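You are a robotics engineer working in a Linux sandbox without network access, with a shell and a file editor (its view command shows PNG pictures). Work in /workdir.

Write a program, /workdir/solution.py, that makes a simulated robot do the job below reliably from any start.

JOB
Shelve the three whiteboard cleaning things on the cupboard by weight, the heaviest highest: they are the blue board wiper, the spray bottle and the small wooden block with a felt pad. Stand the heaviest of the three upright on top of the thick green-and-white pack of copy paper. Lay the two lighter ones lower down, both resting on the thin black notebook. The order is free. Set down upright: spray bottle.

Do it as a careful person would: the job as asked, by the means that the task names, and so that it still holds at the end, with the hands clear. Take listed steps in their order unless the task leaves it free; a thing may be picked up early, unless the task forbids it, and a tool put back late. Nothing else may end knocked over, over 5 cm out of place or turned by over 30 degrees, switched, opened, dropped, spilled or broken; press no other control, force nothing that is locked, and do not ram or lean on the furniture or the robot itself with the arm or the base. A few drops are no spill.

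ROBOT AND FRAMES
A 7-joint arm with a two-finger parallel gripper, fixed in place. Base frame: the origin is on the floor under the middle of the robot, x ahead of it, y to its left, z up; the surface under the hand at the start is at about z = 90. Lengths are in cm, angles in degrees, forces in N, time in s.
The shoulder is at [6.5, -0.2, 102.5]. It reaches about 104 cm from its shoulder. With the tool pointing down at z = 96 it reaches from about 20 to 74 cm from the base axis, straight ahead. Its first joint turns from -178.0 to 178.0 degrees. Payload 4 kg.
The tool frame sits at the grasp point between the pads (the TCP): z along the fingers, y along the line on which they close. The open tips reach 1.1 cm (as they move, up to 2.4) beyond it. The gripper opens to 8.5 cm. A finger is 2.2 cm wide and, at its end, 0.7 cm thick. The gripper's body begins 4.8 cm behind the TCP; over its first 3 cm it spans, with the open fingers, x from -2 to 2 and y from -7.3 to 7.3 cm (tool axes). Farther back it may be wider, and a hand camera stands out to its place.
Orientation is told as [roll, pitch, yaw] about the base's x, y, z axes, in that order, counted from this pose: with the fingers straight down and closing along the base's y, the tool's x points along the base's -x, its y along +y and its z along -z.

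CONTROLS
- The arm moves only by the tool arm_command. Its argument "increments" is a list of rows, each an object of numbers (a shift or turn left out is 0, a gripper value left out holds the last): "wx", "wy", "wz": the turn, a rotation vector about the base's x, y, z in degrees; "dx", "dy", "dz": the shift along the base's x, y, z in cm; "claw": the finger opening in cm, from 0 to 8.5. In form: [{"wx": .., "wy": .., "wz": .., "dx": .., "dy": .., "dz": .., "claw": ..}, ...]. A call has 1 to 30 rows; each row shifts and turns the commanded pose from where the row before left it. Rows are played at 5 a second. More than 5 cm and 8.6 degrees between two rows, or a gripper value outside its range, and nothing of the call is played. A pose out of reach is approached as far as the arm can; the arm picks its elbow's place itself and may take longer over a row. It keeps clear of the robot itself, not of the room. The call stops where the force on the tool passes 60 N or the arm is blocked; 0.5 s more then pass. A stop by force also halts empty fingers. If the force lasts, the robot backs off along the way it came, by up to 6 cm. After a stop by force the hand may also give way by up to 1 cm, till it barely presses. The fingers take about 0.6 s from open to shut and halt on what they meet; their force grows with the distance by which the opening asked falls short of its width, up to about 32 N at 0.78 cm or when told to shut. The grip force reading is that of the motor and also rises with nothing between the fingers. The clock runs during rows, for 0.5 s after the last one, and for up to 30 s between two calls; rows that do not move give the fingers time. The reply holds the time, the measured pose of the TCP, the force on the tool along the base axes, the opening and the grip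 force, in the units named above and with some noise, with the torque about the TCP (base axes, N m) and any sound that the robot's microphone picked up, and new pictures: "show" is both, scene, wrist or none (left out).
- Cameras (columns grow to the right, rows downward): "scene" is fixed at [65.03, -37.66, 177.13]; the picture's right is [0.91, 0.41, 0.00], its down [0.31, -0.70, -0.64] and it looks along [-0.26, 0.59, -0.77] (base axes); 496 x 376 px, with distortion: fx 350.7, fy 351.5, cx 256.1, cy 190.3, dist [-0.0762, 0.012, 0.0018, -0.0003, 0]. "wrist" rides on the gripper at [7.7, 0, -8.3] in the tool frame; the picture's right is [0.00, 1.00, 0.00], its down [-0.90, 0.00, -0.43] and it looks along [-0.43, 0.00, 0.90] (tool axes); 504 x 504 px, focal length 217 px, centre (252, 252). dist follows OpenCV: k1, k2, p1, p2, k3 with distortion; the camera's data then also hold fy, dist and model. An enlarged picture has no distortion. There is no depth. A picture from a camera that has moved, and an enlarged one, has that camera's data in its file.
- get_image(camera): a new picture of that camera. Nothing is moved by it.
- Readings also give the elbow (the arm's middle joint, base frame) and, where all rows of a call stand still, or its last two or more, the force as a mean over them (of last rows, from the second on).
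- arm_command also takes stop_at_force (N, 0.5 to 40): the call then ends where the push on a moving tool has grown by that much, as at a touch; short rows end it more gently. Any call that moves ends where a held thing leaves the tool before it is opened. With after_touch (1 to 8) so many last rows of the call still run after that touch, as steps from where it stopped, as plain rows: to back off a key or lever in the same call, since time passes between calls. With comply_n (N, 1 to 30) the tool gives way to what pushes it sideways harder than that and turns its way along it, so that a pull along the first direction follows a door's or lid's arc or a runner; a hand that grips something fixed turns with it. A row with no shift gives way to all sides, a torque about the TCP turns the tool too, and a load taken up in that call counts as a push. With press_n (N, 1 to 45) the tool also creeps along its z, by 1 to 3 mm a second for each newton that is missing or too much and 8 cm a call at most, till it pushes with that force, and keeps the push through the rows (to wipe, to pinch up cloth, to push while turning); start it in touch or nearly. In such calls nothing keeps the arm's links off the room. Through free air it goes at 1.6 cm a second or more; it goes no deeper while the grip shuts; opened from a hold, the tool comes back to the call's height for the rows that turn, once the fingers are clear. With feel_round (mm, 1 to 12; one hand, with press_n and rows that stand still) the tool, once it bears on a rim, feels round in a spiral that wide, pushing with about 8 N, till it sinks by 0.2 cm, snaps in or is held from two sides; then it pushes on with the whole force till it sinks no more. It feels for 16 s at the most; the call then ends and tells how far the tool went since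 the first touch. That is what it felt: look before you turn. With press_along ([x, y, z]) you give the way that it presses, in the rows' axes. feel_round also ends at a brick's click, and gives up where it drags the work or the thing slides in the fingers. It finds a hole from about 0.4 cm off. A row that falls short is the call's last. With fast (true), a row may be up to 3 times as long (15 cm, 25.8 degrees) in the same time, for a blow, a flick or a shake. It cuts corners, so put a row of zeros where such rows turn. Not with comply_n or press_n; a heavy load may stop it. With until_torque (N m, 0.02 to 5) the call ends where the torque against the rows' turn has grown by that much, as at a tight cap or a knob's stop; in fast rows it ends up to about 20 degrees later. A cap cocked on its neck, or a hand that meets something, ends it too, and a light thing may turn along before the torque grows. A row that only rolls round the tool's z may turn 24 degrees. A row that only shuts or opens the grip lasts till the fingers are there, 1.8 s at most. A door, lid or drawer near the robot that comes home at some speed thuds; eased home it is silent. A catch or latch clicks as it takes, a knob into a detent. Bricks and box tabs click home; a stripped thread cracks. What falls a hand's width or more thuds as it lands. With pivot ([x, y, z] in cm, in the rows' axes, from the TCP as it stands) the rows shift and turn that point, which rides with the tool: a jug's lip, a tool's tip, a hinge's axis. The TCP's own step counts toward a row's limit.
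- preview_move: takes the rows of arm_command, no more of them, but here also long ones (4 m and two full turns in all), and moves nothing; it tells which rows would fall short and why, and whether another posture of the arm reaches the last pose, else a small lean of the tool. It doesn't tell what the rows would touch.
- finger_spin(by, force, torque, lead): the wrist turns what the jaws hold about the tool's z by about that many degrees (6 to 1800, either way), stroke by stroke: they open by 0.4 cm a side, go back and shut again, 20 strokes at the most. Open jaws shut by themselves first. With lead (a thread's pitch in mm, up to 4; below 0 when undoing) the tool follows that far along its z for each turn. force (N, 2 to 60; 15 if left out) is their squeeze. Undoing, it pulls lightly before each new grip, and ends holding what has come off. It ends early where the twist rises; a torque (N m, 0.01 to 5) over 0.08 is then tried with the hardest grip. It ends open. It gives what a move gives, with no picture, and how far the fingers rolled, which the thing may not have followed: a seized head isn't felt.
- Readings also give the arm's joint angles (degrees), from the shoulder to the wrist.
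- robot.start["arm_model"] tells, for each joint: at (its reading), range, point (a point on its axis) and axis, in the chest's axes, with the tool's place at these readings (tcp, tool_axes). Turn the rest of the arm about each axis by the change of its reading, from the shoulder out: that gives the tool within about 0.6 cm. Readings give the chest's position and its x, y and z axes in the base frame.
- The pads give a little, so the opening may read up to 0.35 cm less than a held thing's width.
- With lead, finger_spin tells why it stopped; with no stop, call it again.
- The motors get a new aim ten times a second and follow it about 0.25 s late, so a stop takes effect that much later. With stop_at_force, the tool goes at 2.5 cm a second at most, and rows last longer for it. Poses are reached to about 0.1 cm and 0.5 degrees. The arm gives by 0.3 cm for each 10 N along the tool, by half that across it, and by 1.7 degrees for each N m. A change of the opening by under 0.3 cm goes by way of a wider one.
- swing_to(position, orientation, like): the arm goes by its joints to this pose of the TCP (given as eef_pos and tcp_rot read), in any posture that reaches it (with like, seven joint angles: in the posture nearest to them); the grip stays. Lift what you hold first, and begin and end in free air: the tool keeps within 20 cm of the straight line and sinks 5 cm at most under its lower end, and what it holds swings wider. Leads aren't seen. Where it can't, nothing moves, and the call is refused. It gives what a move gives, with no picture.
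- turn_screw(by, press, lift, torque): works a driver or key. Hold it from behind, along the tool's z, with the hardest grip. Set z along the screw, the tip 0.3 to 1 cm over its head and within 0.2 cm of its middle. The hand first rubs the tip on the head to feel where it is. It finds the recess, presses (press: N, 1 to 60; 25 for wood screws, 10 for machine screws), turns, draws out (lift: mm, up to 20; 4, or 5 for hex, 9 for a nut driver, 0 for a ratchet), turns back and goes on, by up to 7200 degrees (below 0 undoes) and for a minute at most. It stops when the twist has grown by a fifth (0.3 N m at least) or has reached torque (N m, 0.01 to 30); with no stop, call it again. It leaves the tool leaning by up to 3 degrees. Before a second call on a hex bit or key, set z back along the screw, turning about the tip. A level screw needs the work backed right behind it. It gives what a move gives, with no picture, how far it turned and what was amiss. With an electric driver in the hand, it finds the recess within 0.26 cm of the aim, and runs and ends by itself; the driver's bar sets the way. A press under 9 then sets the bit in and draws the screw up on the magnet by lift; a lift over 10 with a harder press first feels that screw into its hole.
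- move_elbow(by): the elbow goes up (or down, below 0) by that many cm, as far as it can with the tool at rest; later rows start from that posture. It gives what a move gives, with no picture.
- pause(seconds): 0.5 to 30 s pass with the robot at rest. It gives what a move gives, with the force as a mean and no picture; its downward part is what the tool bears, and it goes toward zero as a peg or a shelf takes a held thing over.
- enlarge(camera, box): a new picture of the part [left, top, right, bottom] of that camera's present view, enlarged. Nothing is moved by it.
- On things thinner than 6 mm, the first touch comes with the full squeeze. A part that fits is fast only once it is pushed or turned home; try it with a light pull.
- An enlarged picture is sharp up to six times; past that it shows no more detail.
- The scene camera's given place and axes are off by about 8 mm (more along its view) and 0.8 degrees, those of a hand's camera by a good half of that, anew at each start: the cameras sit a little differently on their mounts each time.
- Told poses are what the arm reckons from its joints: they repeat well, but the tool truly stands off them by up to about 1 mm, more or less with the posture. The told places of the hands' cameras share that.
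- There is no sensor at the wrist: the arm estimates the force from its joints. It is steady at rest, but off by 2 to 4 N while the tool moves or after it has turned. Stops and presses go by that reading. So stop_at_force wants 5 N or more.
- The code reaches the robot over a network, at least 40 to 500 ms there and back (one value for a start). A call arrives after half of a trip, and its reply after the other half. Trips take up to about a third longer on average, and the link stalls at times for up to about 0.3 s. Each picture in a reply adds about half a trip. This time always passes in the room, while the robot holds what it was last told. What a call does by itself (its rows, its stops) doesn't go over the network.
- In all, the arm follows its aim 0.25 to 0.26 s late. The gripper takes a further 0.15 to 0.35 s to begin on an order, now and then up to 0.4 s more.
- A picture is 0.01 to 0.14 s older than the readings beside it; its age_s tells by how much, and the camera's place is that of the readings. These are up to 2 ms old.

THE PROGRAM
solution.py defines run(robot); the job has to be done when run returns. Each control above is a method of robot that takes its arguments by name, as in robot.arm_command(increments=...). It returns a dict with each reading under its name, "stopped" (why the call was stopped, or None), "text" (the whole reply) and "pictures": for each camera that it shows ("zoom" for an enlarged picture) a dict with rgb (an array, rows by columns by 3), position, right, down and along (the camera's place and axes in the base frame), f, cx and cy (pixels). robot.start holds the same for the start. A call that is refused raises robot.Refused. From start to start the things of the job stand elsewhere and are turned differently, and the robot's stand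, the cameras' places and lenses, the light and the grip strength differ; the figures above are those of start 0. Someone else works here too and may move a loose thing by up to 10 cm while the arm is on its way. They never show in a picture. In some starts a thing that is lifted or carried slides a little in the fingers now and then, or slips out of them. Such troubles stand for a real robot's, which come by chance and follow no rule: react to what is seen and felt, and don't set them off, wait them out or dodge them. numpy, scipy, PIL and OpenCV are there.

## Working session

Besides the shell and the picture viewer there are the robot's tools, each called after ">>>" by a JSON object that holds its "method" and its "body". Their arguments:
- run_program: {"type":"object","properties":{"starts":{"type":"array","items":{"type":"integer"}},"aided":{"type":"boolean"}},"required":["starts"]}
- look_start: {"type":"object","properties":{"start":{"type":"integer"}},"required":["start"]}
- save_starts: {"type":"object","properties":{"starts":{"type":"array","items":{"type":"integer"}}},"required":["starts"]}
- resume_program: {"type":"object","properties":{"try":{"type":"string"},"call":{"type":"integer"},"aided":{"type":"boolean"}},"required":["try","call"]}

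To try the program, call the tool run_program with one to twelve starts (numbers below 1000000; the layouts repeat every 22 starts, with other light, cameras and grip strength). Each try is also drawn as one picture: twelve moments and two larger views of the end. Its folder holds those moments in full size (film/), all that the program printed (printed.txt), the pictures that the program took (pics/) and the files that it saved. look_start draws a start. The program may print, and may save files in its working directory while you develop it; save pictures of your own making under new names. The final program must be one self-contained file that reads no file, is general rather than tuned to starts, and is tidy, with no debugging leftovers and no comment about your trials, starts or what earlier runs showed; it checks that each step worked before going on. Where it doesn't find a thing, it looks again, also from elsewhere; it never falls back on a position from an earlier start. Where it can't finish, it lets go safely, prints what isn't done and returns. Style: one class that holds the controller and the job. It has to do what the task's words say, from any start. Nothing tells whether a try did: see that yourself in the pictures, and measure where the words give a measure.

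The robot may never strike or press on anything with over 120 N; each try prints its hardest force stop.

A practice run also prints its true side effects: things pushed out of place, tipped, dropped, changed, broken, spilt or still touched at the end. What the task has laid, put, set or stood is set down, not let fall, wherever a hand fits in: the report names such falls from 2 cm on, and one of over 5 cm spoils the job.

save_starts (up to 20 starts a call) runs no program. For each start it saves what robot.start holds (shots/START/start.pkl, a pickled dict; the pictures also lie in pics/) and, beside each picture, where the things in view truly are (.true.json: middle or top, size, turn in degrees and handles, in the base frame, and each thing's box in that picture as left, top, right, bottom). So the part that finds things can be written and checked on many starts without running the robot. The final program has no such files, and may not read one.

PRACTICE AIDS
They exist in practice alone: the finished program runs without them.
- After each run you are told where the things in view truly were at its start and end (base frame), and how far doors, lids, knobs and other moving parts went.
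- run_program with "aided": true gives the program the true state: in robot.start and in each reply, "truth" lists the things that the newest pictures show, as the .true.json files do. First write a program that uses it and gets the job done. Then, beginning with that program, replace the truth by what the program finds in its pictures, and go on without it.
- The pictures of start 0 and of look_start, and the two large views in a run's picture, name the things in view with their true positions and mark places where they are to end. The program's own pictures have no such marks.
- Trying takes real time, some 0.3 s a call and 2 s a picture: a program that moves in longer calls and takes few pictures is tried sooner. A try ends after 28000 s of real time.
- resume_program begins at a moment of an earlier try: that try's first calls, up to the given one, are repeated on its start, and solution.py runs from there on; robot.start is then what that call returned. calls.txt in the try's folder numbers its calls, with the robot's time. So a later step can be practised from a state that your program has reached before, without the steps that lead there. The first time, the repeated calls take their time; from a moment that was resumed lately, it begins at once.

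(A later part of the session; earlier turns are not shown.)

```bash
cd /workdir && wc -l src/*.py && cat src/p3_plan.py
```

```text
  349 src/p1_geometry.py
  319 src/p2_vision.py
  261 src/p3_plan.py
  418 src/p4_job.py
 1347 total
# ---------------------------------------------------------------------------------------- planning

STAND_OFF, LIFT, ROOMY = 10.0, 3.5, 3.0
HEAD, NECK = 2.4, 2.7
UP = np.array([0, 0, 1.0, 0, 0, 0])

Grip = namedtuple("Grip", "pose opening width score")
Load = namedtuple("Load", "name seat rest width opening")


def backed_off(poses, by):
    """The poses drawn back along their fingers."""
    poses = np.array(poses, float)
    poses[..., :3] -= by * tool_place(poses)[..., :3, 2]
    return poses


def way_in(poses):
    """Tool places on the straight way in to each pose, and on the lift above it."""
    steps = [backed_off(poses, by) for by in (0, 1.5, 3, 5, 7.5, STAND_OFF)]
    return tool_place(steps + [poses + LIFT / 2 * UP, poses + LIFT * UP])


def reach(places, obstacles):
    """Per column of places, the least room in the joints; negative where the forearm comes near something."""
    joints, elbows = posture(places)
    return np.minimum(joint_room(joints), 10 * (forearm_clearance(places, elbows, obstacles) - 1.5)).min(0)


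def hold(name, place, pose, width):
    """A thing as it sits in the shut fingers, which turn flat sides square to their pads."""
    if name != BOTTLE:
        seat = np.linalg.inv(tool_place(pose * [1, 1, 1, 1, 0, 1])) @ place
        return Load(name, seat, rest_of(name, place), width, min(width + 2, OPEN))
    if width == HEAD:
        place = place @ level_place((0, 0, 0), wrap(2 * (pose[3] - heading(place[:3, 0]))) / 2)
    return Load(name, np.linalg.inv(tool_place(pose)) @ place, np.eye(4), width, width + (4 if width == HEAD else 1.5))


def slab_grips(name, place):
    """Ways to take a box from above: poses, the width between the fingers, and how much each is liked."""
    hull = placed(place, [MODELS[name].hull])[0]
    vertical = np.abs(hull.place[2, :3]).argmax()
    for across, along in permutations(set(range(3)) - {vertical}):
        width, spare = 2 * hull.half[across], max(hull.half[along] - 1.7, 0)
        if width > OPEN - 1:
            continue
        shift, raised, flip, roll, tilt = grid(np.linspace(-spare, spare, 7 if spare > 1 else 3), [0, 0.7, 1.3],
                                               [0, 180], range(-15, 16, 5), [0, -10, 10, -20, 20, -30, 30, 45]).T
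        poses = backed_off(np.column_stack([hull.place[:3, 3] + np.outer(shift, hull.place[:3, along]),
                                            heading(hull.place[:3, along]) + flip, roll, tilt]), 1.0)
        balls = hand_balls(width)
        tips = (apply(tool_place(poses), balls[:, :3])[..., 2] - balls[:, 3]).min(1)
        poses[:, 2] += ground(name, place) + 0.4 + raised - tips
        liking = -0.09 * np.abs(roll) - 0.012 * np.abs(tilt - 5) - 0.1 * shift ** 2 - 2 * raised
        yield tool_pose(tool_place(poses)), width, liking


def bottle_grips(place, obstacles):
    """Ways to take the bottle, by the flats of its head or by the neck under its collar, never by the trigger.

    Steep grips are liked best, since out of them a slipping bottle drops onto its foot. The fingers may meet
    the head askew if the bottle has room to turn. At the neck, the trigger should point away from the hand.
    """
    if upright(place):
        yaw, tilt = grid([0, 180], range(-25, 71, 5)).T
        height = np.maximum(18.8 + 2.35 * np.cos(np.radians(tilt)) + 1.1 * np.sin(np.radians(np.abs(tilt))), 20.9)
        for skew in range(-45, 46, 15):
            turning = place @ level_place((0, 0, 0), np.linspace(0, skew, 5))
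            gaps = clearance(turning, fill_with_balls(MODELS[BOTTLE].parts), obstacles)
            if gaps.min() > min(gaps[0] - 0.1, 0.5):
                head = np.column_stack([0 * yaw, 0 * yaw, height, yaw + skew, 0 * yaw, tilt])
                yield tool_pose(place @ tool_place(head)), HEAD, -0.025 * np.abs(tilt) - 0.035 * abs(skew)
        yaw, tilt = grid(range(-90, 91, 10), [70, 80, 90]).T
    else:
        yaw, tilt = grid(range(-180, 180, 10), [60, 70, 80, 90, 100, 115, -60, -75, -90, -105]).T
    neck = np.column_stack([0 * yaw, 0 * yaw, 16.1 - 1.1 / np.abs(np.sin(np.radians(tilt))), yaw, 0 * yaw, tilt])
    away = tool_place(neck)[:, 0, 2]
    neck, liking = neck[away > -0.4], np.minimum(away[away > -0.4], 0.7) - 3
    for shallower in (0.4, 1.0, 1.4):
        yield tool_pose(place @ tool_place(backed_off(neck, shallower))), NECK, liking - shallower / 2


def rank_grips(name, place, obstacles, floor):
    """The grips on a thing that the arm reaches with the hand clear of all else, best first."""
    parts, plays, grips = placed(place, MODELS[name].parts), np.array([0.55, 0.8, 1.1, 1.6, 2.4, 3]), []
    for poses, width, liking in bottle_grips(place, obstacles) if name == BOTTLE else slab_grips(name, place):
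        room = reach(way_in(poses), obstacles)
        some = (room > 0) & (np.abs(poses[:, 4]) < 50)
        way, openings = way_in(poses)[:, some], np.minimum(width + 2 * plays, OPEN)
        around = np.array([clearance(way, hand_balls(opening), obstacles).min(0) for opening in openings])
        own = np.array([clearance(way[:6], hand_balls(opening), parts).min(0) for opening in openings])
        if name == BOTTLE and width == NECK:
            own = np.minimum(own, 2 * clearance(way[0], hand_balls(width), parts[2:4]))
        scores = (2 * np.sqrt(np.clip(around, 0, ROOMY)) + 1.5 * np.sqrt(np.clip(own, 0, 1.6)) + 0.01 * plays[:, None]
                  + np.minimum(room[some], 15) / 15 + liking[some])
        scores[(around < 0.3) | (own < 0.35) | (clearance(way[0], hand_balls(width), floor) < 0.3)] = -np.inf
        grips += [Grip(pose, openings[best], width, score)
                  for pose, best, score in zip(poses[some], scores.argmax(0), scores.max(0)) if score > -np.inf]
    return sorted(grips, key=lambda grip: -grip.score)


def righting(load, pose, obstacles, floor):
    """Poses that raise a fallen bottle about the edge of its foot, as far as there is room, and their score."""
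    place = tool_place(pose) @ load.seat
    lean, hinge = np.arccos(place[2, 2]), np.cross(place[:3, 2], [0, 0, 1])
    around = np.linspace(0, 2 * np.pi, 25)
    rim = np.column_stack([3.8 * np.cos(around), 2.3 * np.sin(around), 0 * around])
    edge = min(apply(place, rim), key=lambda point: point[2])
    shares, body, options = np.linspace(0, 1, 20), fill_with_balls(MODELS[BOTTLE].parts), []
    for twist in range(-90, 91, 30):
        turns = Rotation.from_rotvec(np.outer(shares * lean, hinge / length(hinge))).as_matrix()
        places = level_place(edge, twist * shares ** 2) @ make_place(axes=turns) @ make_place(-edge) @ place
        places[:, 2, 3] += edge[2] + 0.3 * shares - apply(places, rim)[..., 2].min(1)
        tools = places @ np.linalg.inv(load.seat)
        poses, room = tool_pose(tools), reach(tools[None], obstacles + floor)
        hand, own = clearance(tools, hand_balls(load.width), obstacles + floor), clearance(places, body, obstacles)
        smooth = np.append(True, strides(poses) < 8)
        count = max(np.cumprod(smooth & (room > 0) & (hand > min(hand[0] - 0.1, 1))
                               & (own > min(own[0] - 0.3, 0.5))).sum(), 1)
        score = -3 * np.sin(min(lean * (1 - shares[count - 1]), np.pi / 2)) - 0.005 * abs(twist)
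        options.append((poses[:count], score))
    return max(options, key=lambda option: option[1])


def varied(grips, count):
    """The first few grips that each differ clearly from those before."""
    chosen = []
    for grip in grips:
        if len(chosen) < count and all(strides([grip.pose, other.pose])[0] > 2 for other in chosen):
            chosen.append(grip)
    return chosen


def inset(places, name, shelf, shelf_place):
    """How far inside the shelf's edges a thing lies at each of the places."""
    foot = corners(MODELS[name].parts[-1])
    local = apply(np.linalg.inv(shelf_place) @ places, foot)[..., :2]
    return (MODELS[shelf].hull.half[:2] - np.abs(local)).min((-1, -2))


def shelf_spots(name, rest, shelf_place, leave_room):
    """Places for a thing on its shelf, and how much each is liked."""
    shelf = SHELF[name]
    half = MODELS[shelf].hull.half
    if name == BOTTLE:
        spots = grid(np.arange(-10, 11, 2.5), np.arange(-6, 7, 2), [2 * half[2]], range(0, 360, 15))
    else:
        spots = grid(np.arange(-6, 6.5, 1), np.arange(-4, 4.5, 1), [2 * half[2]], range(0, 360, 15))
    places = shelf_place @ level_place(spots[:, :3], spots[:, 3]) @ rest
    inside = inset(places, name, shelf, shelf_place)
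    if name == BOTTLE:
        liking = 0.4 * np.minimum(inside - 5, 0) - 0.05 * length(spots[:, :2])
    else:
        liking = 1.2 * np.minimum(inside - 2, 0) + 0.1 * np.minimum(inside - 4, 0)
    if leave_room:
        along = apply(np.linalg.inv(shelf_place) @ places, corners(MODELS[name].hull))[..., 0]
        liking += 0.6 * np.minimum(np.maximum(along.min(1), -along.max(1)) - 2.3, 0)
    usable = inside > (2 if name == BOTTLE else 0.5)
    return places[usable], liking[usable]


def free_spots(near, rest, cupboard):
    """Places for a thing on the cupboard top, and how much each is liked."""
    spots = grid(*(np.arange(8 - half, half - 8, 3) for half in cupboard.half[:2]), [TOP / 2], range(0, 360, 30))
    places = cupboard.place @ level_place(spots[:, :3], spots[:, 3]) @ rest
    return places, -0.05 * length(places[:, :3, 3] - near[:3, 3])


def best_release(load, spots, liking, obstacles, start):
    """The best pose and opening for setting the load down at one of the spots, or None; scores are at most 0."""
    poses = tool_pose(spots @ np.linalg.inv(load.seat))
    room = reach(way_in(poses)[[0, 5, 7]], obstacles)
    twist = poses[:, 3] - heading(poses[:, :3] - SHOULDER) - start[3] + heading(start[:3] - SHOULDER)
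    scores = liking + np.minimum(room - 15, 0) / 12 - 0.003 * np.abs(twist)
    order = [index for index in np.argsort(-scores) if room[index] > 0]
    best = None
    for first in range(0, len(order), 80):
        some = order[first:first + 80]
        if best and best.score >= scores[some[0]]:
            break
        own = clearance(spots[some], fill_with_balls(MODELS[load.name].parts), obstacles)
        around = clearance(way_in(poses[some]), hand_balls(load.opening), obstacles).min(0)
        gap = np.minimum(own, around)
        total = np.where(gap > 0.5, scores[some] + 0.6 * np.minimum(gap - ROOMY, 0), -np.inf)
        if total.max() > (best.score if best else -np.inf):
            best = Grip(poses[some][total.argmax()], load.opening, load.width, total.max())
    return best


def lookout(azimuth, radius=44, height=36, tilt=15):
    """A pose high over the cupboard from which the hand camera looks down on it."""
    x, y, _ = SHOULDER + radius * level_place((0, 0, 0), azimuth)[:3, 0]
    return np.array([x, y, TOP + height, azimuth, 0, tilt])


def strides(poses):
    """The lengths of the steps between poses, with turning counted as travel of the hand."""
    steps = np.diff(poses, axis=-2)
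    return np.hypot(length(steps[..., :3]), 0.15 * length(steps[..., 3:]))


def plan_route(start, goal, opening, load, obstacles, cupboard):
    """Waypoints from start to goal that keep the hand and its load clear and in reach, or None.

    A load is kept low and over the cupboard, and is taken round tall things rather than over them.
    """
    balls = hand_balls(opening)
    if load:
        carried = fill_with_balls(placed(load.seat, MODELS[load.name].parts))
        balls = np.vstack([balls, carried])
    tall = [part._replace(half=part.half + [0, 0, 99]) for part in obstacles if part.half[2] > 4]
    everything = obstacles + [cupboard]
    end_gaps = clearance(tool_place([start, goal]), balls, everything)
    least_room = min(reach(tool_place([[start], [goal]]), obstacles)[0] - 1, 0)

    def judge(routes, samples):
        """The cost of each route, and whether it may be driven."""
        legs = np.linspace(routes[:, :-1], routes[:, 1:], samples, endpoint=False, axis=2)
        poses = np.concatenate([legs.reshape(len(routes), -1, 6), routes[:, -1:]], axis=1)
        steps, places = strides(poses), tool_place(poses[:, 1:])
        gone = np.cumsum(steps, axis=1)
        gaps = clearance(places, balls, everything)
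        wanted, needed = (np.minimum(np.minimum(end_gaps[0] + rate * gone, end_gaps[1] + rate * (gone[:, -1:] - gone)),
                                     most) for rate, most in ((0.4, ROOMY), (0.05, 1.5)))
        room = reach(places[None], obstacles)
        wound = (np.abs(np.diff(posture(places)[0], axis=1)) > 120).any((1, 2))
        toll = 1 + 3 * np.maximum(wanted - gaps, 0) + 60 * np.maximum(needed - gaps, 0)
        toll += 0.1 * np.maximum(8 - room, 0) + 6 * np.maximum(least_room + 1 - room, 0)
        if load:
            middle = apply(places, carried[:, :3].mean(0)[None])[..., 0, :]
            edge = distance(middle, cupboard._replace(half=cupboard.half + [0, 0, 99]))
            over = np.min([distance(middle, part) for part in tall], axis=0)
            toll += 0.25 * (middle[..., 2] - TOP) + 1.5 * np.maximum(edge + 8, 0) + 2 * np.maximum(7 - over, 0)
        fit = (gaps > needed - 0.25).all(1) & (room > least_room).all(1) & ~wound
        return (toll * steps).sum(1) + 1e4 * wound, fit, (wanted - gaps).max(1)

    direct = np.array([start, goal])
    _, fit, squeeze = judge(direct[None], 80)
    if fit[0] and squeeze[0] < 0.5 and (not load or strides(direct)[0] < 15):
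        return direct
    rng = np.random.default_rng()
    spread = np.outer([0, 1, 1, 1, 0], [8, 8, 6, 25, 0, 0] if load else [8, 8, 8, 25, 3, 12])
    for _ in range(3):
        routes = np.linspace(start, goal, 5) + np.zeros((6, 1, 1))
        routes[2:, 1], routes[2:, 3] = start, goal
        for route, height in zip(routes[1:], (26, 0, 14, 20, 28)):
            route[1:4, 2] = np.maximum(route[1:4, 2], TOP + height)
        for size in (1.5, 1.2, 1, 0.8, 0.6, 0.5, 0.4, 0.3, 0.2, 0.15, 0.1):
            noise = size * spread * rng.normal(size=(42, 5, 6)) * (rng.random((42, 5, 1)) < 0.6)
            routes = np.vstack([routes, np.repeat(routes, 7, axis=0) + noise])
            routes = routes[np.unique(judge(routes, 8)[0], return_index=True)[1][:6]]
        choices = [routes[0][[0, *kept, 4]] for count in range(4) for kept in combinations((1, 2, 3), count)]
        verdicts = [judge(route[None], 120 // (len(route) - 1)) for route in choices]
        costs = [cost[0] * (1 + 0.03 * len(route)) if fit[0] else np.inf
                 for route, (cost, fit, _) in zip(choices, verdicts)]
        if min(costs) < np.inf:
            return choices[np.argmin(costs)]
    return None
```

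```bash
cd /workdir && cat src/p4_job.py
```

```text
# ----------------------------------------------------------------------------------------- the job

HOP, TOUCH, HIGH = 25.0, 6.0, TOP + 32
TRIES = 10


class Setback(Exception):
    """A step did not work out and has to be planned anew."""


class Shelver:
    """Drives the arm, keeps track of the things on the cupboard and shelves them."""

    def __init__(self, robot):
        self.robot = robot
        self.reading = robot.start
        self.aim = self.tool
        self.load = None
        self.wood = self.mount = self.cupboard = None
        self.places = {}
        self.lost = set(MODELS)
        self.sightings = {name: [] for name in MODELS}
        self.handled, self.stowed = set(), set()
        self.surveys = 0

    # ---- moving

    @property
    def tool(self):
        return make_place(self.reading["eef_pos"], euler("xyz", self.reading["tcp_rot"]) * [-1, 1, -1])

    @property
    def pose(self):
        return tool_pose(self.aim)

    @property
    def opening(self):
        return float(np.clip(round(self.reading["grip_width"], 1), 0, OPEN))

    def play(self, poses, **guard):
        """Moves through poses, one to a row, and tells whether it got to the last; a touch ends it earlier."""
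        rows = []
        for place in tool_place(poses):
            turn = Rotation.from_matrix(place[:3, :3] @ self.aim[:3, :3].T).as_rotvec(degrees=True)
            shift = place[:3, 3] - self.aim[:3, 3]
            rows.append(dict(zip(("dx", "dy", "dz", "wx", "wy", "wz"), map(float, (*shift, *turn)))))
            self.aim = place
        self.reading = self.robot.arm_command(increments=rows, **guard)
        stopped, miss = self.reading["stopped"] or "", self.tool - self.aim
        arrived = not stopped and length(miss[:3, 3]) < 0.7 and np.abs(miss[:3, :3]).max() < 0.05
        if not arrived:
            self.aim = self.tool
        if self.load and ("left the tool" in stopped or self.opening < 1):
            name = self.load.name
            self.lose(name)
            raise Setback(f"the {name} slipped out of the fingers")
        if not arrived and "as much as was asked" not in stopped and "left the tool" not in stopped:
            raise Setback(stopped or "the arm fell short of its aim")
        return arrived

    def move(self, goal, pace):
        """Goes straight to a pose, starting and ending gently, at most pace cm to a row."""
        while True:
            step = goal - self.pose
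            rows = max(1.6 * length(step[:3]) / pace, 1.6 * np.abs(step[3:]).sum() / min(8, 4 * pace), 2)
            calls = np.ceil(rows / 30)
            eased = (1 - np.cos(np.linspace(0, np.pi, int(np.ceil(rows / calls)) + 1)[1:])) / 2
            if self.play(self.pose + np.outer(eased / calls, step)) and calls == 1:
                return

    def feel_toward(self, goal, pace):
        """Creeps toward a pose and tells whether it met something; a touch counts if it recurs at the same spot."""
        touched = None
        while True:
            rows = int(np.clip(np.ceil(strides([self.pose, goal])[0] / pace), 2, 30))
            if self.play(np.linspace(self.pose, goal, rows + 1)[1:], stop_at_force=TOUCH):
                return False
            if touched is not None and length(self.pose[:3] - touched) < 0.3:
                return True
            touched = self.pose[:3]

    def set_fingers(self, opening):
        self.reading = self.robot.arm_command(increments=[{"claw": float(opening)}, {}])

    def travel(self, goal, watched=()):
        """Follows a planned route to a pose, looking about on the way; False if a watched thing has moved."""
        while True:
            route = plan_route(self.pose, goal, self.opening, self.load, self.obstacles(), self.cupboard)
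            if route is None:
                raise Setback("no clear route was found")
            hops = [np.linspace(start, end, int(stride / HOP) + 2)[1:]
                    for start, end, stride in zip(route, route[1:], strides(route))]
            for pose in np.vstack(hops):
                self.move(pose, 1.5 if self.load else 4.0)
                moved = self.look()
                if moved:
                    break
            if moved & set(watched):
                return False
            if np.allclose(pose, goal):
                return True

    def withdraw(self):
        """Draws the hand back along its fingers, as far as there is room, and looks at what it leaves."""
        poses = np.array([backed_off(self.pose, by) for by in np.linspace(0, STAND_OFF, 11)])
        places, obstacles = tool_place(poses), self.obstacles()
        gaps, room = clearance(places, hand_balls(self.opening), obstacles), reach(places[None], obstacles)
        clear = np.cumprod((gaps > min(gaps[0], 1) - 0.9) & (room > min(room[0], 0) - 2) & (poses[:, 2] < HIGH + 6))
        if clear.sum() > 1:
            self.move(poses[clear.sum() - 1], 1.5)
        self.look()

    def rise(self):
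        """Raises the hand well above the things, turning the arm away from the robot's mast if it is near."""
        outward = self.pose[:3] - SHOULDER
        high = lookout(min(heading(outward), 55), length(outward[:2]), max(HIGH, self.pose[2]) - TOP)
        self.move(np.append(high[:3], self.pose[3:]), 3.0)

    def swing(self, pose):
        """Goes by the joints to a pose in free air, ending with the elbow up."""
        place = tool_place(pose)
        angles = Rotation.from_matrix(place[:3, :3] * [-1, 1, -1]).as_euler("xyz", degrees=True)
        try:
            self.reading = self.robot.swing_to(position=pose[:3].tolist(), orientation=angles.tolist(),
                                               like=posture(place)[0].tolist())
            self.aim = self.tool
        except self.robot.Refused:
            self.move(pose, 4.0)

    # ---- seeing

    def last_seen(self, *left_out):
        return {name: place for name, place in self.places.items() if name not in left_out}

    def known(self, *left_out):
        return self.last_seen(*self.lost, *left_out)

    def obstacles(self, *left_out):
        """The robot's body, the wall and each thing where it was last seen, without the load."""
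        wall = placed(self.cupboard.place, [box((-150, self.cupboard.half[1], 0), (150, 60, 150))])
        return ROBOT_BODY + wall + solids(self.last_seen(self.load and self.load.name, *left_out))

    def surroundings(self, name):
        """The obstacles round a thing, and the boxes that it rests on."""
        body = placed(self.places[name], MODELS[name].parts)[-1].place[None, :3, 3]
        under = {other: place for other, place in self.known(name).items()
                 if TOP < support(body, {other: place})[0] < body[0, 2]}
        return self.obstacles(name, *under), [self.cupboard] + solids(under)

    def lose(self, name):
        """Notes that a thing is no longer where it was thought to be; a load is presumed to have dropped."""
        if self.load and name == self.load.name:
            place = self.tool @ self.load.seat
            place[2, 3] += support(place[None, :3, 3], self.known(name))[0] - ground(name, place)
            self.places[name], self.load = place, None
        self.lost.add(name)
        self.sightings[name] = []

    def snapshot(self):
        return self.robot.get_image(camera="wrist")["pictures"]["wrist"], self.tool, self.opening

    def look(self):
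        """Takes a picture, follows the things in it and returns the names of those that have moved."""
        view = make_view(*self.snapshot(), self.wood, self.mount)
        discount_room(view, self.cupboard)
        held = {self.load.name: self.tool @ self.load.seat} if self.load else {}
        self.places.update(held)
        view.evidence[:, silhouette(view, map(corners, solids(held)), 8)] = 0
        moved = {name for name in self.known(*held)
                 if not self.confirm(name, screened(view, solids(self.last_seen(name))))}
        for name in moved:
            self.lose(name)
        for name in self.lost:
            self.sightings[name] = self.sightings[name][-4:] + [view]
        for name in filter(moved.__contains__, MODELS):
            self.find_nearby(name)
        return moved

    def confirm(self, name, view):
        """Improves a thing's place with a new view; False if the view shows that it isn't there any more."""
        model, place, views = MODELS[name], self.places[name], self.sightings[name][-4:] + [view]
        before = agreement(model, place, [view])
        if before.seen < IN_VIEW:
            return True
        fitted = refine(model, place, [view])
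        after = agreement(model, fitted, [view])
        self.trace("confirm", name, before, after, moved_by(name, place, fitted), len(views) > 1 and sameness(model, place, views[-2:]))  # DEV
        gain = (after.mean - before.mean) * min(before.seen, after.seen)
        amiss = after.mean < ABSENT or (gain > 0.2 and moved_by(name, place, fitted) > 1.5)
        if amiss and (len(views) < 2 or sameness(model, place, views[-2:]) < SAME):
            return False
        self.sightings[name] = views
        self.places[name] = settle(name, place, [view for view in views if agreement(model, place, [view]).mean > 0])
        return True

    def find(self, name, rests, region):
        self.sightings[name] = [screened(view, solids(self.known())) for view in self.sightings[name]]
        place = locate(name, rests, region, self.sightings[name], self.known())
        self.trace("find", name, place)  # DEV
        if place is not None:
            self.places[name] = place
            self.lost.discard(name)

    def find_nearby(self, name):
        """Searches for a thing that has been shifted a little."""
        place = self.places[name]
        self.find(name, [rest_of(name, place)], Box(make_place(place[:3, 3]), np.full(3, 13.0), 0.0))

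    def find_lost(self):
        """Searches the whole cupboard. A thing that has been handled, or is long missing, may have fallen over."""
        for name in filter(self.lost.__contains__, MODELS):
            rests = MODELS[name].rests
            self.find(name, rests if name in self.handled or self.surveys > 2 else rests[:1], self.cupboard)

    def find_room(self, shots, mount):
        """Finds the cupboard and its colour in the snapshots, and returns them as views."""
        self.wood = wood_colour([shot[0] for shot in shots])
        views = [make_view(*shot, self.wood, mount) for shot in shots]
        self.cupboard = find_cupboard(views)
        if self.cupboard is None:
            raise Setback("the cupboard was not seen")
        return views

    def lookouts(self):
        """Three poses that overlook the cupboard, the nearer end first; they differ from survey to survey."""
        shift, *stance = [(0, 44, 36, 15), (-8, 48, 38, 24), (5, 41, 35, 8)][self.surveys % 3]
        spots = apply(self.cupboard.place, np.outer([-0.55, 0, 0.55], [self.cupboard.half[0], 0, 0]))
        poses = [lookout(azimuth, *stance) for azimuth in np.clip(heading(spots - SHOULDER) + shift, -76, 76)]
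        return min(poses, poses[::-1], key=lambda order: length(order[0][:2] - self.pose[:2]))

    def get_bearings(self):
        """Overlooks the cupboard, calibrates the hand camera on it and finds the things."""
        shots = [self.snapshot()]
        self.succeeds(self.rise)
        self.swing(lookout(np.clip(heading(self.pose[:3] - SHOULDER), -35, 35)))
        shots.append(self.snapshot())
        self.find_room(shots, np.eye(4))
        for pose in self.lookouts():
            self.move(pose, 4.0)
            shots.append(self.snapshot())
        views = self.find_room(shots, np.eye(4))
        mount = fit_mount(grain_matches([shot[0] for shot in shots], views, self.cupboard))
        views = self.find_room(shots, mount)
        for view in views:
            discount_room(view, self.cupboard)
        self.mount, self.sightings = mount, {name: views for name in MODELS}
        self.find_lost()

    def survey(self):
        """Looks the whole cupboard over again, from other places than the last time."""
        self.surveys += 1
        for pose in self.lookouts():
            self.travel(pose)
            if abs(self.reading["joint angles"][2]) > 60:
                self.swing(pose)
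            if self.opening < OPEN - 0.5:
                self.set_fingers(OPEN)
        self.find_lost()

    # ---- shelving

    def shelved(self, name):
        """Whether a thing has been set down and the pictures show it wholly on its shelf, the bottle upright."""
        shelf = SHELF[name]
        if name not in self.stowed or {name, shelf} & self.lost:
            return False
        place = self.places[name]
        return inset(place, name, shelf, self.places[shelf]) > 0 and (name != BOTTLE or upright(place))

    def choose_release(self, load, start):
        """How to set a load on its shelf, leaving room for what is still to come there; None if it can't be."""
        shelf = SHELF[load.name]
        waiting = [name for name in SHELF if name != load.name and SHELF[name] == shelf and not self.shelved(name)]
        spots = shelf_spots(load.name, load.rest, self.places[shelf], bool(waiting))
        return best_release(load, *spots, self.obstacles(load.name, shelf), start)

    def choose_grip(self, name):
        """The grip that is best for taking a thing and for setting it down again."""
        place, best, best_score = self.places[name], None, -np.inf
        for grip in varied(rank_grips(name, place, *self.surroundings(name)), 25):
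            if grip.score <= best_score:
                break
            load = hold(name, place, grip.pose, grip.width)
            release = self.choose_release(load, grip.pose)
            score = grip.score + (release.score if release else -5)
            if name == BOTTLE and not upright(place):
                score += righting(load, grip.pose, *self.surroundings(name))[1]
            if score > best_score:
                best, best_score = grip, score
        if best is None:
            self.lose(name)
            raise Setback(f"no grip on the {name} was found")
        return best

    def reach_for(self, name, grip):
        """Brings the open fingers round a thing, steering by pictures."""
        in_thing = np.linalg.inv(self.places[name]) @ tool_place(grip.pose)
        self.set_fingers(grip.opening)
        if not self.travel(backed_off(grip.pose, STAND_OFF), [name]):
            raise Setback(f"the {name} is no longer where it was")
        for left in np.linspace(STAND_OFF, 0, 5)[1:]:
            pose = tool_pose(self.places[name] @ in_thing)
            if clearance(way_in(pose), hand_balls(grip.opening), self.surroundings(name)[0]).min() < 0:
                raise Setback(f"the way to the {name} is not clear")
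            if self.feel_toward(backed_off(pose, left), 0.5):
                raise Setback(f"the hand touched something on its way to the {name}")
            if name in self.look():
                raise Setback(f"the {name} is no longer where it was")

    def pick_up(self, name):
        """Takes a thing, checks by the fingers' width that they hold it, and lifts it."""
        grip = self.choose_grip(name)
        self.trace("grip", name, grip)  # DEV
        self.handled.add(name)
        self.reach_for(name, grip)
        self.set_fingers(0)
        self.stowed.discard(name)
        if abs(self.opening - grip.width) > 0.8:
            self.set_fingers(grip.opening)
            self.lose(name)
            raise Setback(f"the fingers did not close on the {name} as expected")
        self.load = hold(name, self.places[name], self.pose, grip.width)
        if name == BOTTLE and not upright(self.places[name]):
            for pose in righting(self.load, self.pose, *self.surroundings(name))[0][1:]:
                self.move(pose, 1.5)
        self.move(self.pose + LIFT * UP, 0.8)

    def set_down(self, release):
        """Lowers the load till it bears on something, lets go and draws back."""
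        name = self.load.name
        if not self.feel_toward(release.pose - 1.2 * UP, 0.25):
            self.move(release.pose + LIFT * UP, 1.0)
            raise Setback(f"nothing was felt under the {name}")
        self.places[name], self.sightings[name], self.load = tool_place(release.pose) @ self.load.seat, [], None
        self.stowed.add(name)
        self.set_fingers(release.opening)
        if name == BOTTLE and release.width == NECK:
            # The fingers have room to open wide only below the trigger.
            self.move(release.pose - 0.9 * UP, 0.5)
            self.set_fingers(OPEN)
        self.withdraw()

    def put_away(self, aside=False):
        """Carries the load to its shelf, or else to a free part of the cupboard top, and sets it down there."""
        name = self.load.name
        for _ in range(TRIES):
            release = None if aside or SHELF[name] in self.lost else self.choose_release(self.load, self.pose)
            if release is None:
                spots = free_spots(self.tool @ self.load.seat, self.load.rest, self.cupboard)
                release = best_release(self.load, *spots, self.obstacles(), self.pose)
            self.trace("release", name, release)  # DEV
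            if release and self.travel(release.pose + LIFT * UP, MODELS):
                self.set_down(release)
                return
        raise Setback(f"no spot for the {name} was found")

    def shelve(self, name):
        """One try at getting a thing onto its shelf."""
        if {name, SHELF[name]} & self.lost:
            self.survey()
        missing = {name, SHELF[name]} & self.lost
        if missing:
            raise Setback(f"not seen: {', '.join(sorted(missing))}")
        if not self.shelved(name):
            self.pick_up(name)
            self.put_away()

    def let_go(self):
        """Lowers the load straight down till it bears on whatever is below, and opens the fingers."""
        below = ground(self.load.name, self.tool @ self.load.seat) - TOP
        try:
            self.feel_toward(self.pose - (below + 1.2) * UP, 0.25)
        finally:
            self.lose(self.load.name)
            self.set_fingers(min(self.opening + 2, OPEN))

    def succeeds(self, step, *arguments):
        try:
            step(*arguments)
            return True
        except (Setback, self.robot.Refused) as setback:
            print(f"Setback: {setback}")
            return False

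    def attempt(self, step, *arguments):
        """Carries out a step; after a setback, it frees the hand and gets it clear."""
        if self.succeeds(step, *arguments) or self.mount is None:
            return
        if self.load and self.succeeds(self.put_away, True):
            return
        if self.load:
            self.succeeds(self.let_go)
        self.succeeds(self.withdraw)

    def work(self):
        for _ in range(3):
            if self.mount is None:
                self.attempt(self.get_bearings)
        tries = dict.fromkeys(SHELF, 0 if self.mount is not None else TRIES)

        def due():
            return [name for name in SHELF if tries[name] < TRIES and not self.shelved(name)]

        if due() and self.lost:
            self.attempt(self.survey)
        while due():
            name = min(due(), key=lambda name: tries[name] // 4)
            tries[name] += 1
            self.attempt(self.shelve, name)
            if not due():
                self.attempt(self.survey)
        for name in SHELF:
            print(f"The {name} is on the {SHELF[name]}." if self.shelved(name)
                  else f"Not done: the {name} is not known to be on the {SHELF[name]}.")


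def run(robot):
    Shelver(robot).work()
```

```bash
cd /workdir && cat src/p1_geometry.py
```

```text
"""Shelves the whiteboard cleaning things by weight.

The spray bottle is stood on the pack of copy paper; the board wiper and the felt block are laid
on the notebook. Things are found by fitting coloured shape models to pictures of the hand camera,
which is calibrated on the grain of the cupboard top. Grips and paths are checked against what was
found, and each step is verified before the next.

Lengths are in cm and angles in degrees. A "place" is a 4 x 4 rigid transform. A "pose" of the tool
is [x, y, z, yaw, roll, tilt]: the camera's side faces yaw, roll leans the tool sideways, and tilt
swings the fingers about their closing axis, from straight down toward the camera's side.
"""
from collections import namedtuple
from functools import lru_cache
from itertools import combinations, permutations, product

import cv2
import numpy as np
from scipy.optimize import least_squares
from scipy.spatial.transform import Rotation

TOP = 90.0
BOTTLE, WIPER, BLOCK = "spray bottle", "board wiper", "felt block"
PACK, NOTEBOOK = "pack of copy paper", "notebook"
BOOKS, GLUE = "books", "glue stick"
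SHELF = {BOTTLE: PACK, WIPER: NOTEBOOK, BLOCK: NOTEBOOK}
WOOD, AMBER, TEAL, BLUE, GREEN, RED, PALE, BLACK, PATTERN = range(9)

SHOULDER = np.array([6.0, 0.0, 102.5])
UPPER_ARM, FOREARM, WRIST_TO_TCP = 42.1, 31.4, 30.95
OPEN = 8.5

Box = namedtuple("Box", "place half rounding")
Skin = namedtuple("Skin", "points areas colours")
Model = namedtuple("Model", "skin sketch parts hull rests period overhangs")
View = namedtuple("View", "place focal centre evidence depth", defaults=[None])


# ---------------------------------------------------------------------------------------- geometry

def euler(order, angles):
    """Rotation matrices for an array of Euler angles."""
    angles = np.asarray(angles, float)
    flat = Rotation.from_euler(order, angles.reshape(-1, 3), degrees=True).as_matrix()
    return flat.reshape(angles.shape[:-1] + (3, 3))


def make_place(at=(0, 0, 0), axes=np.eye(3)):
    at = np.asarray(at, float)
    place = np.zeros(np.broadcast_shapes(at.shape[:-1], axes.shape[:-2]) + (4, 4))
    place[..., :3, :3], place[..., :3, 3], place[..., 3, 3] = axes, at, 1
    return place


def level_place(at, yaw):
    return make_place(at, euler("xyz", np.multiply.outer(yaw, [0, 0, 1])))


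def apply(place, points):
    """Points (n, 3) carried by one place or by an array of places."""
    return points @ np.swapaxes(place[..., :3, :3], -1, -2) + place[..., None, :3, 3]


def wrap(angle):
    return (angle + 180) % 360 - 180


def heading(vector):
    return np.degrees(np.arctan2(vector[..., 1], vector[..., 0]))


def length(vector):
    return np.linalg.norm(vector, axis=-1)


def grid(*values):
    """All combinations of the values, one to a row."""
    return np.stack(np.meshgrid(*values, indexing="ij"), -1).reshape(-1, len(values)).astype(float)


def box(low, high, rounding=0.0):
    """A box between two corners; its upright edges may be rounded."""
    return Box(make_place(np.add(low, high) / 2), np.subtract(high, low) / 2, rounding)


def placed(place, boxes):
    return [part._replace(place=place @ part.place) for part in boxes]


def corners(part):
    return apply(part.place, grid([-1, 1], [-1, 1], [-1, 1]) * part.half)


def distance(points, part):
    """Signed distance of points from a box."""
    place = part.place.astype(np.float32)
    local = place[:3, :3].T @ (points.reshape(-1, 3).astype(np.float32) - place[:3, 3]).T
    x, y, z = np.abs(local) - (part.half - [part.rounding, part.rounding, 0]).astype(np.float32)[:, None]

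    def join(a, b):
        return np.sqrt(np.maximum(a, 0) ** 2 + np.maximum(b, 0) ** 2) + np.minimum(np.maximum(a, b), 0)

    return join(join(x, y) - part.rounding, z).reshape(points.shape[:-1])


def clearance(places, balls, boxes):
    """For each place, the least gap between its balls (x, y, z, radius) and the boxes."""
    centres = apply(places, balls[:, :3]).astype(np.float32)
    return (np.min([distance(centres, part) for part in boxes], axis=0) - balls[:, 3]).min(-1)


def fill_with_balls(boxes):
    balls = []
    for part in boxes:
        radius = min(part.half.min(), 1.3)
        spans = [np.linspace(radius - h, h - radius, int(np.ceil(h / radius - 0.2))) for h in part.half]
        balls += [np.append(centre, radius) for centre in apply(part.place, grid(*spans))]
    return np.array(balls)


def first_hit(eye, rays, boxes, margin):
    """After how many of its lengths each ray from the eye comes within a margin of one of the boxes."""
    nearest = np.full(len(rays), np.inf, np.float32)
    for part in boxes:
        start = (eye - part.place[:3, 3]) @ part.place[:3, :3]
        faces = np.float32([-part.half - margin - start, part.half + margin - start])
        a, b = faces[..., None] / np.float32(part.place[:3, :3].T @ rays.T + 1e-9)
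        enter, leave = np.minimum(a, b).max(0), np.maximum(a, b).min(0)
        nearest = np.where((0 < enter) & (enter < np.minimum(leave, nearest)), enter, nearest)
    return nearest


# --------------------------------------------------------------------------------------- the robot

def tool_place(poses):
    poses = np.asarray(poses, float)
    return make_place(poses[..., :3], euler("ZXY", poses[..., 3:] * [1, 1, -1]) * [1, -1, -1])


def tool_pose(places):
    """Poses of tool places, with the yaw taken within half a turn of the arm's own heading."""
    axes = (places[..., :3, :3] * [1, -1, -1]).reshape(-1, 3, 3)
    angles = Rotation.from_matrix(axes).as_euler("ZXY", degrees=True) * [1, 1, -1]
    poses = np.concatenate([places[..., :3, 3], angles.reshape(places.shape[:-2] + (3,))], -1)
    outward = heading(poses[..., :3] - SHOULDER)
    poses[..., 3] = outward + wrap(poses[..., 3] - outward)
    return poses


def posture(places):
    """Joint angles and elbow of the arm at tool places, with the elbow straight up."""
    def angle(cosine):
        return np.degrees(np.arccos(np.clip(cosine, -1, 1)))

    def turn(a, b, axis):
        return np.degrees(np.arctan2((np.cross(a, b) * axis).sum(-1), (a * b).sum(-1)))

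    fingers = places[..., :3, 2]
    wrist = places[..., :3, 3] - WRIST_TO_TCP * fingers - SHOULDER
    span = length(wrist)
    bend = 180 - angle((UPPER_ARM ** 2 + FOREARM ** 2 - span ** 2) / (2 * UPPER_ARM * FOREARM))
    bend = bend - 5 * np.maximum(span - UPPER_ARM - FOREARM, 0)
    lean = angle(wrist[..., 2] / span) - angle((UPPER_ARM ** 2 + span ** 2 - FOREARM ** 2) / (2 * UPPER_ARM * span))
    upper = euler("ZYX", np.stack([heading(wrist), lean, 0 * lean], -1))
    elbow = UPPER_ARM * upper[..., 2]
    forearm = (wrist - elbow) / length(wrist - elbow)[..., None]
    hinge = np.cross(forearm, fingers)
    joints = [heading(wrist), lean, 0 * lean, bend, turn(hinge, upper[..., 1], forearm),
              angle((forearm * fingers).sum(-1)), turn(-places[..., :3, 1], hinge, fingers)]
    return np.stack(joints, -1), SHOULDER + elbow


EASY_JOINTS = np.array([[-120, -20, -90, 20, -150, 15, -160], [120, 110, 90, 140, 150, 113, 160]])
ROBOT_BODY = [box((0, -6, 60), (12, 6, 110), 6), box((-8, 13, 60), (-2, 19, 152), 3),
              box((-7, 10, 150), (2, 28, 160))]


def joint_room(joints):
    """Degrees left before some joint leaves the range in which the arm follows well."""
    return np.minimum(joints - EASY_JOINTS[0], EASY_JOINTS[1] - joints).min(-1)


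def forearm_clearance(places, elbows, boxes):
    wrists = places[..., :3, 3] - WRIST_TO_TCP * places[..., :3, 2]
    points = np.linspace(elbows, wrists, 5)
    return np.min([distance(points, part) for part in boxes], axis=(0, 1)) - 5


def tip_reach(opening):
    """How far the fingertips stand beyond the TCP."""
    return np.interp(opening, [0, 2, 4.5, 6.5, OPEN], [2.4, 2.4, 2.15, 1.75, 1.1])


def knuckles(opening):
    """(y, z) of the lower and the upper outer joint of a finger."""
    table = [[3.5, 4.7, 5.7, 6.7], [-2.5, -2.7, -3.1, -3.8], [5.8, 6.0, 6.1, 6.1], [-7.0, -7.5, -8.1, -8.8]]
    return np.array([np.interp(opening, [2, 4.5, 6.5, OPEN], row) for row in table]).reshape(2, 2)


@lru_cache
def hand_balls(opening):
    """Fingers, gripper body, cameras and wrist as balls in the tool frame."""
    pad, tip = opening / 2, tip_reach(opening)
    lower, upper = knuckles(opening)
    side = [(x, pad + 0.37, tip - 0.37, 0.37) for x in (-0.73, 0.73)]
    side += [(x, pad + 0.65, tip - back, 0.65) for x in (-0.47, 0.47) for back in (1.2, 2.2, 3.2)]
    side += [(x, *(lower + share * (upper - lower)), 0.8) for x in (-0.7, 0.7) for share in (0, 0.33, 0.67, 1)]
    side += [(x, pad + 0.9, tip - 4.6, 0.7) for x in (-1.25, 1.25)]
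    side += [(0, 1.2, -6.8, 2.0), (0, 2.5, -9, 2.0), (8.1, 0.8, -9.9, 1.8), (2.4, 1.6, -11.2, 1.1),
             (-2.4, 1.6, -11.2, 1.1), (6.3, 1.2, -15.3, 1.4), (6.3, 3.4, -15.3, 1.4), (4.5, 3.4, -15.3, 1.4)]
    middle = [(0, 0, z, 3.9) for z in (-12.5, -15, -17.5, -20, -23)]
    middle += [(0, 0, -27, 4.8), (0, 0, -31, 5.5), (-4.1, 0, -9.4, 1.8), (-4.1, 0, -11.2, 1.8)]
    return np.vstack([side, np.array(side) * [1, -1, 1, 1], middle])


def hand_outlines(opening):
    """Corner points of the convex pieces of the hand that its camera sees."""
    pad, tip = opening / 2, tip_reach(opening)
    lower, upper = knuckles(opening)
    finger = grid([-1.1, 1.1], [pad, pad + 1.3], [tip - 4, tip])
    joints = [(pad, tip - 4), lower + [0.8, 0.8], upper + [0.8, 1], (0.6, -7.5)]
    links = np.array([(x, *joint) for x in (-2, 2) for joint in joints])
    return [finger, finger * [1, -1, 1], links, links * [1, -1, 1], grid([-2, 2], [-3, 3], [-7.5, -4.8])]


# -------------------------------------------------------------------------------------- the things

def sheet(mesh, colour):
    """Cell centres, outward area vectors and colours of a mesh of points."""
    a, b, c, d = mesh[:-1, :-1], mesh[1:, :-1], mesh[1:, 1:], mesh[:-1, 1:]
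    points = ((a + b + c + d) / 4).reshape(-1, 3)
    return Skin(points, np.cross(c - a, d - b).reshape(-1, 3) / 2, np.full(len(points), colour))


def box_sheets(part, colour, faces="+x -x +y -y +z -z"):
    """Faces of a box, sampled most finely along their edges."""
    marks = [-h * np.cos(np.linspace(0, np.pi, int(3 + 6 * np.sqrt(h)))) for h in part.half]
    sheets = []
    for sign, name in faces.split():
        axis, way = "xyz".index(name), int(sign + "1")
        u, v = np.meshgrid(marks[(axis + 1) % 3][::way], marks[(axis + 2) % 3], indexing="ij")
        mesh = np.roll(np.dstack([np.full_like(u, way * part.half[axis]), u, v]), axis, axis=2)
        sheets.append(sheet(apply(part.place, mesh), colour))
    return sheets


def turned_sheets(profile, colour):
    """The side of an upright body with elliptic sections, given as rows of (z, x radius, y radius)."""
    profile = np.array(profile, float)
    rows = [np.linspace(a, b, int(length(b - a) / 0.8) + 1, endpoint=False) for a, b in zip(profile, profile[1:])]
    z, rx, ry = np.vstack(rows + [profile[-1]]).T
    around = np.linspace(0, 2 * np.pi, 33)[:, None]
    return [sheet(np.dstack([rx * np.cos(around), ry * np.sin(around), z + 0 * around]), colour)]


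def unprinted(sheets, printed):
    """The sheets without the cells inside a box that holds a label or picture."""
    return [Skin(*(values[distance(skin.points, printed) > 0] for values in skin)) for skin in sheets]


def make_model(sheets, parts, rests=(), period=360, rounding=0.0, overhangs=()):
    """Rests are the ways a thing can lie besides on its foot; overhangs are parts that can hide the others."""
    skin = Skin(*map(np.concatenate, zip(*sheets)))
    sizes = length(skin.areas)
    picks = np.random.default_rng(0).choice(len(sizes), 160, p=sizes / sizes.sum())
    sketch = Skin(skin.points[picks], skin.areas[picks] / sizes[picks, None], skin.colours[picks])
    points = np.vstack([corners(part) for part in parts])
    hull = box(points.min(0), points.max(0), rounding)
    return Model(skin, sketch, parts, hull, [np.eye(4), *rests], period, overhangs)


def slab(size, low=0.0):
    return box((-size[0] / 2, -size[1] / 2, low), (size[0] / 2, size[1] / 2, size[2]))


def padded_model(size, colour, felt, felt_colour):
    """A coloured block on a felt pad."""
    sheets = box_sheets(slab(size, felt), colour, "+x -x +y -y +z") + box_sheets(slab(size), felt_colour, "-z")
    on_side = make_place((0, size[2] / 2, size[1] / 2), euler("xyz", (90, 0, 0)))
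    on_back = make_place((0, 0, size[2]), euler("xyz", (180, 0, 0)))
    return make_model(sheets, [slab(size)], [on_side, level_place((0, 0, 0), 180) @ on_side, on_back], 180)


def bottle_model():
    """The origin is the middle of the foot, and the nozzle points along x."""
    body = [(0, 3.7, 2.2), (0.6, 4.1, 2.6), (7.5, 4.1, 2.6), (9, 3.75, 2.45), (11, 2.8, 1.85), (13, 1.85, 1.6),
            (14.2, 1.35, 1.35), (16.5, 1.35, 1.35), (16.5, 1.65, 1.65), (18.35, 1.65, 1.65)]
    head, tail = box((-3.1, -1.22, 19.6), (4.55, 1.22, 22.5)), box((-3.9, -1.22, 18.2), (-1.9, 1.22, 21))
    nozzle, trigger = box((4.55, -0.8, 20.7), (5.85, 0.8, 22.3)), box((3.7, -0.7, 15.6), (4.7, 0.7, 20.2))
    sheets = unprinted(turned_sheets(body, BLUE), box((-3.4, -3, 1.2), (3.4, 3, 6.3)))
    sheets += box_sheets(head, PALE, "-x +y -y +z")
    sheets += box_sheets(nozzle, BLUE, "+x +y -y +z") + box_sheets(trigger, BLUE, "+x -x +y -y")
    parts = [head, tail, nozzle, trigger, box((-1.65, -1.65, 16.5), (1.65, 1.65, 19.6), 1.65),
             box((-1.35, -1.35, 13.4), (1.35, 1.35, 16.5), 1.35), box((-2.2, -1.7, 11), (2.2, 1.7, 13.2), 1.7),
             box((-3.4, -2.3, 9), (3.4, 2.3, 11), 2.3), box((-4.1, -2.6, 0), (4.1, 2.6, 9), 2.6)]
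    lying = [make_place((0, 11 * side, 2.95), euler("xyz", (94 * side, 0, 0))) for side in (1, -1)]
    leaning = [make_place((0, 8 * side, 1.9), euler("xyz", (50 * side, 0, 0))) for side in (1, -1)]
    return make_model(sheets, parts, lying + leaning, rounding=2.0, overhangs=[head])


def pack_model():
    whole, band = slab((30, 21.2, 5.2)), box((-15, -10.6, 0), (15, -1.2, 5.2))
    sheets = box_sheets(whole, PALE, "+x -x +y -y") + box_sheets(band, GREEN, "+z")
    return make_model(sheets + box_sheets(box((-15, -1.2, 0), (15, 10.6, 5.2)), PALE, "+z"), [whole])


def books_model():
    """Three books side by side, with their spines toward -y."""
    sheets = []
    for x, colour, cover in ((-3.7, BLUE, "-x"), (0, RED, ""), (3.7, GREEN, "+x")):
        sheets += box_sheets(box((x - 1.6, -8, 0), (x + 1.6, 8, 23.5)), colour, cover)
        sheets += box_sheets(box((x - 1.6, -8, 9), (x + 1.6, 8, 23.5)), colour, "-y")
        sheets += box_sheets(box((x - 1.6, -8, 0), (x + 1.6, 8, 9)), PALE, "-y")
        sheets += box_sheets(box((x - 0.7, -7.4, 0), (x + 0.7, 7.6, 23.2)), PALE, "+z +y")
    return make_model(unprinted(sheets, box((-6, -6.5, 3.3), (6, 6.5, 14.3))), [slab((10.6, 16, 23.5))])


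def glue_model():
    sheets = turned_sheets([(0, 1.2, 1.2), (6.5, 1.2, 1.2)], PALE)
    sheets += turned_sheets([(6.5, 1.25, 1.25), (9.7, 1.25, 1.25), (9.7, 0.9, 0.9), (9.7, 0, 0)], TEAL)
    return make_model(sheets, [slab((2.5, 2.5, 9.7))._replace(rounding=1.25)], period=1, rounding=1.25)


def notebook_model():
    whole = slab((21, 15.2, 1.3))
    return make_model(box_sheets(whole, BLACK, "+z"), [whole], period=180)


MODELS = {PACK: pack_model(), NOTEBOOK: notebook_model(), BOOKS: books_model(), BOTTLE: bottle_model(),
          WIPER: padded_model((11.2, 5.2, 2.7), TEAL, 0.6, BLACK), GLUE: glue_model(),
          BLOCK: padded_model((7.2, 4.7, 2.5), AMBER, 0.5, PALE)}


def upright(place):
    return place[2, 2] > 0.95


def rest_of(name, place):
    """Which of its ways of resting a thing is nearest to."""
    return max(MODELS[name].rests, key=lambda rest: rest[2, :3] @ place[2, :3])


def ground(name, place):
    """The height of the surface on which a thing rests."""
    return place[2, 3] - rest_of(name, place)[2, 3]


def solids(places):
    """The boxes that make up the things at their places."""
    return [part for name, place in places.items() for part in placed(place, MODELS[name].parts)]
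```

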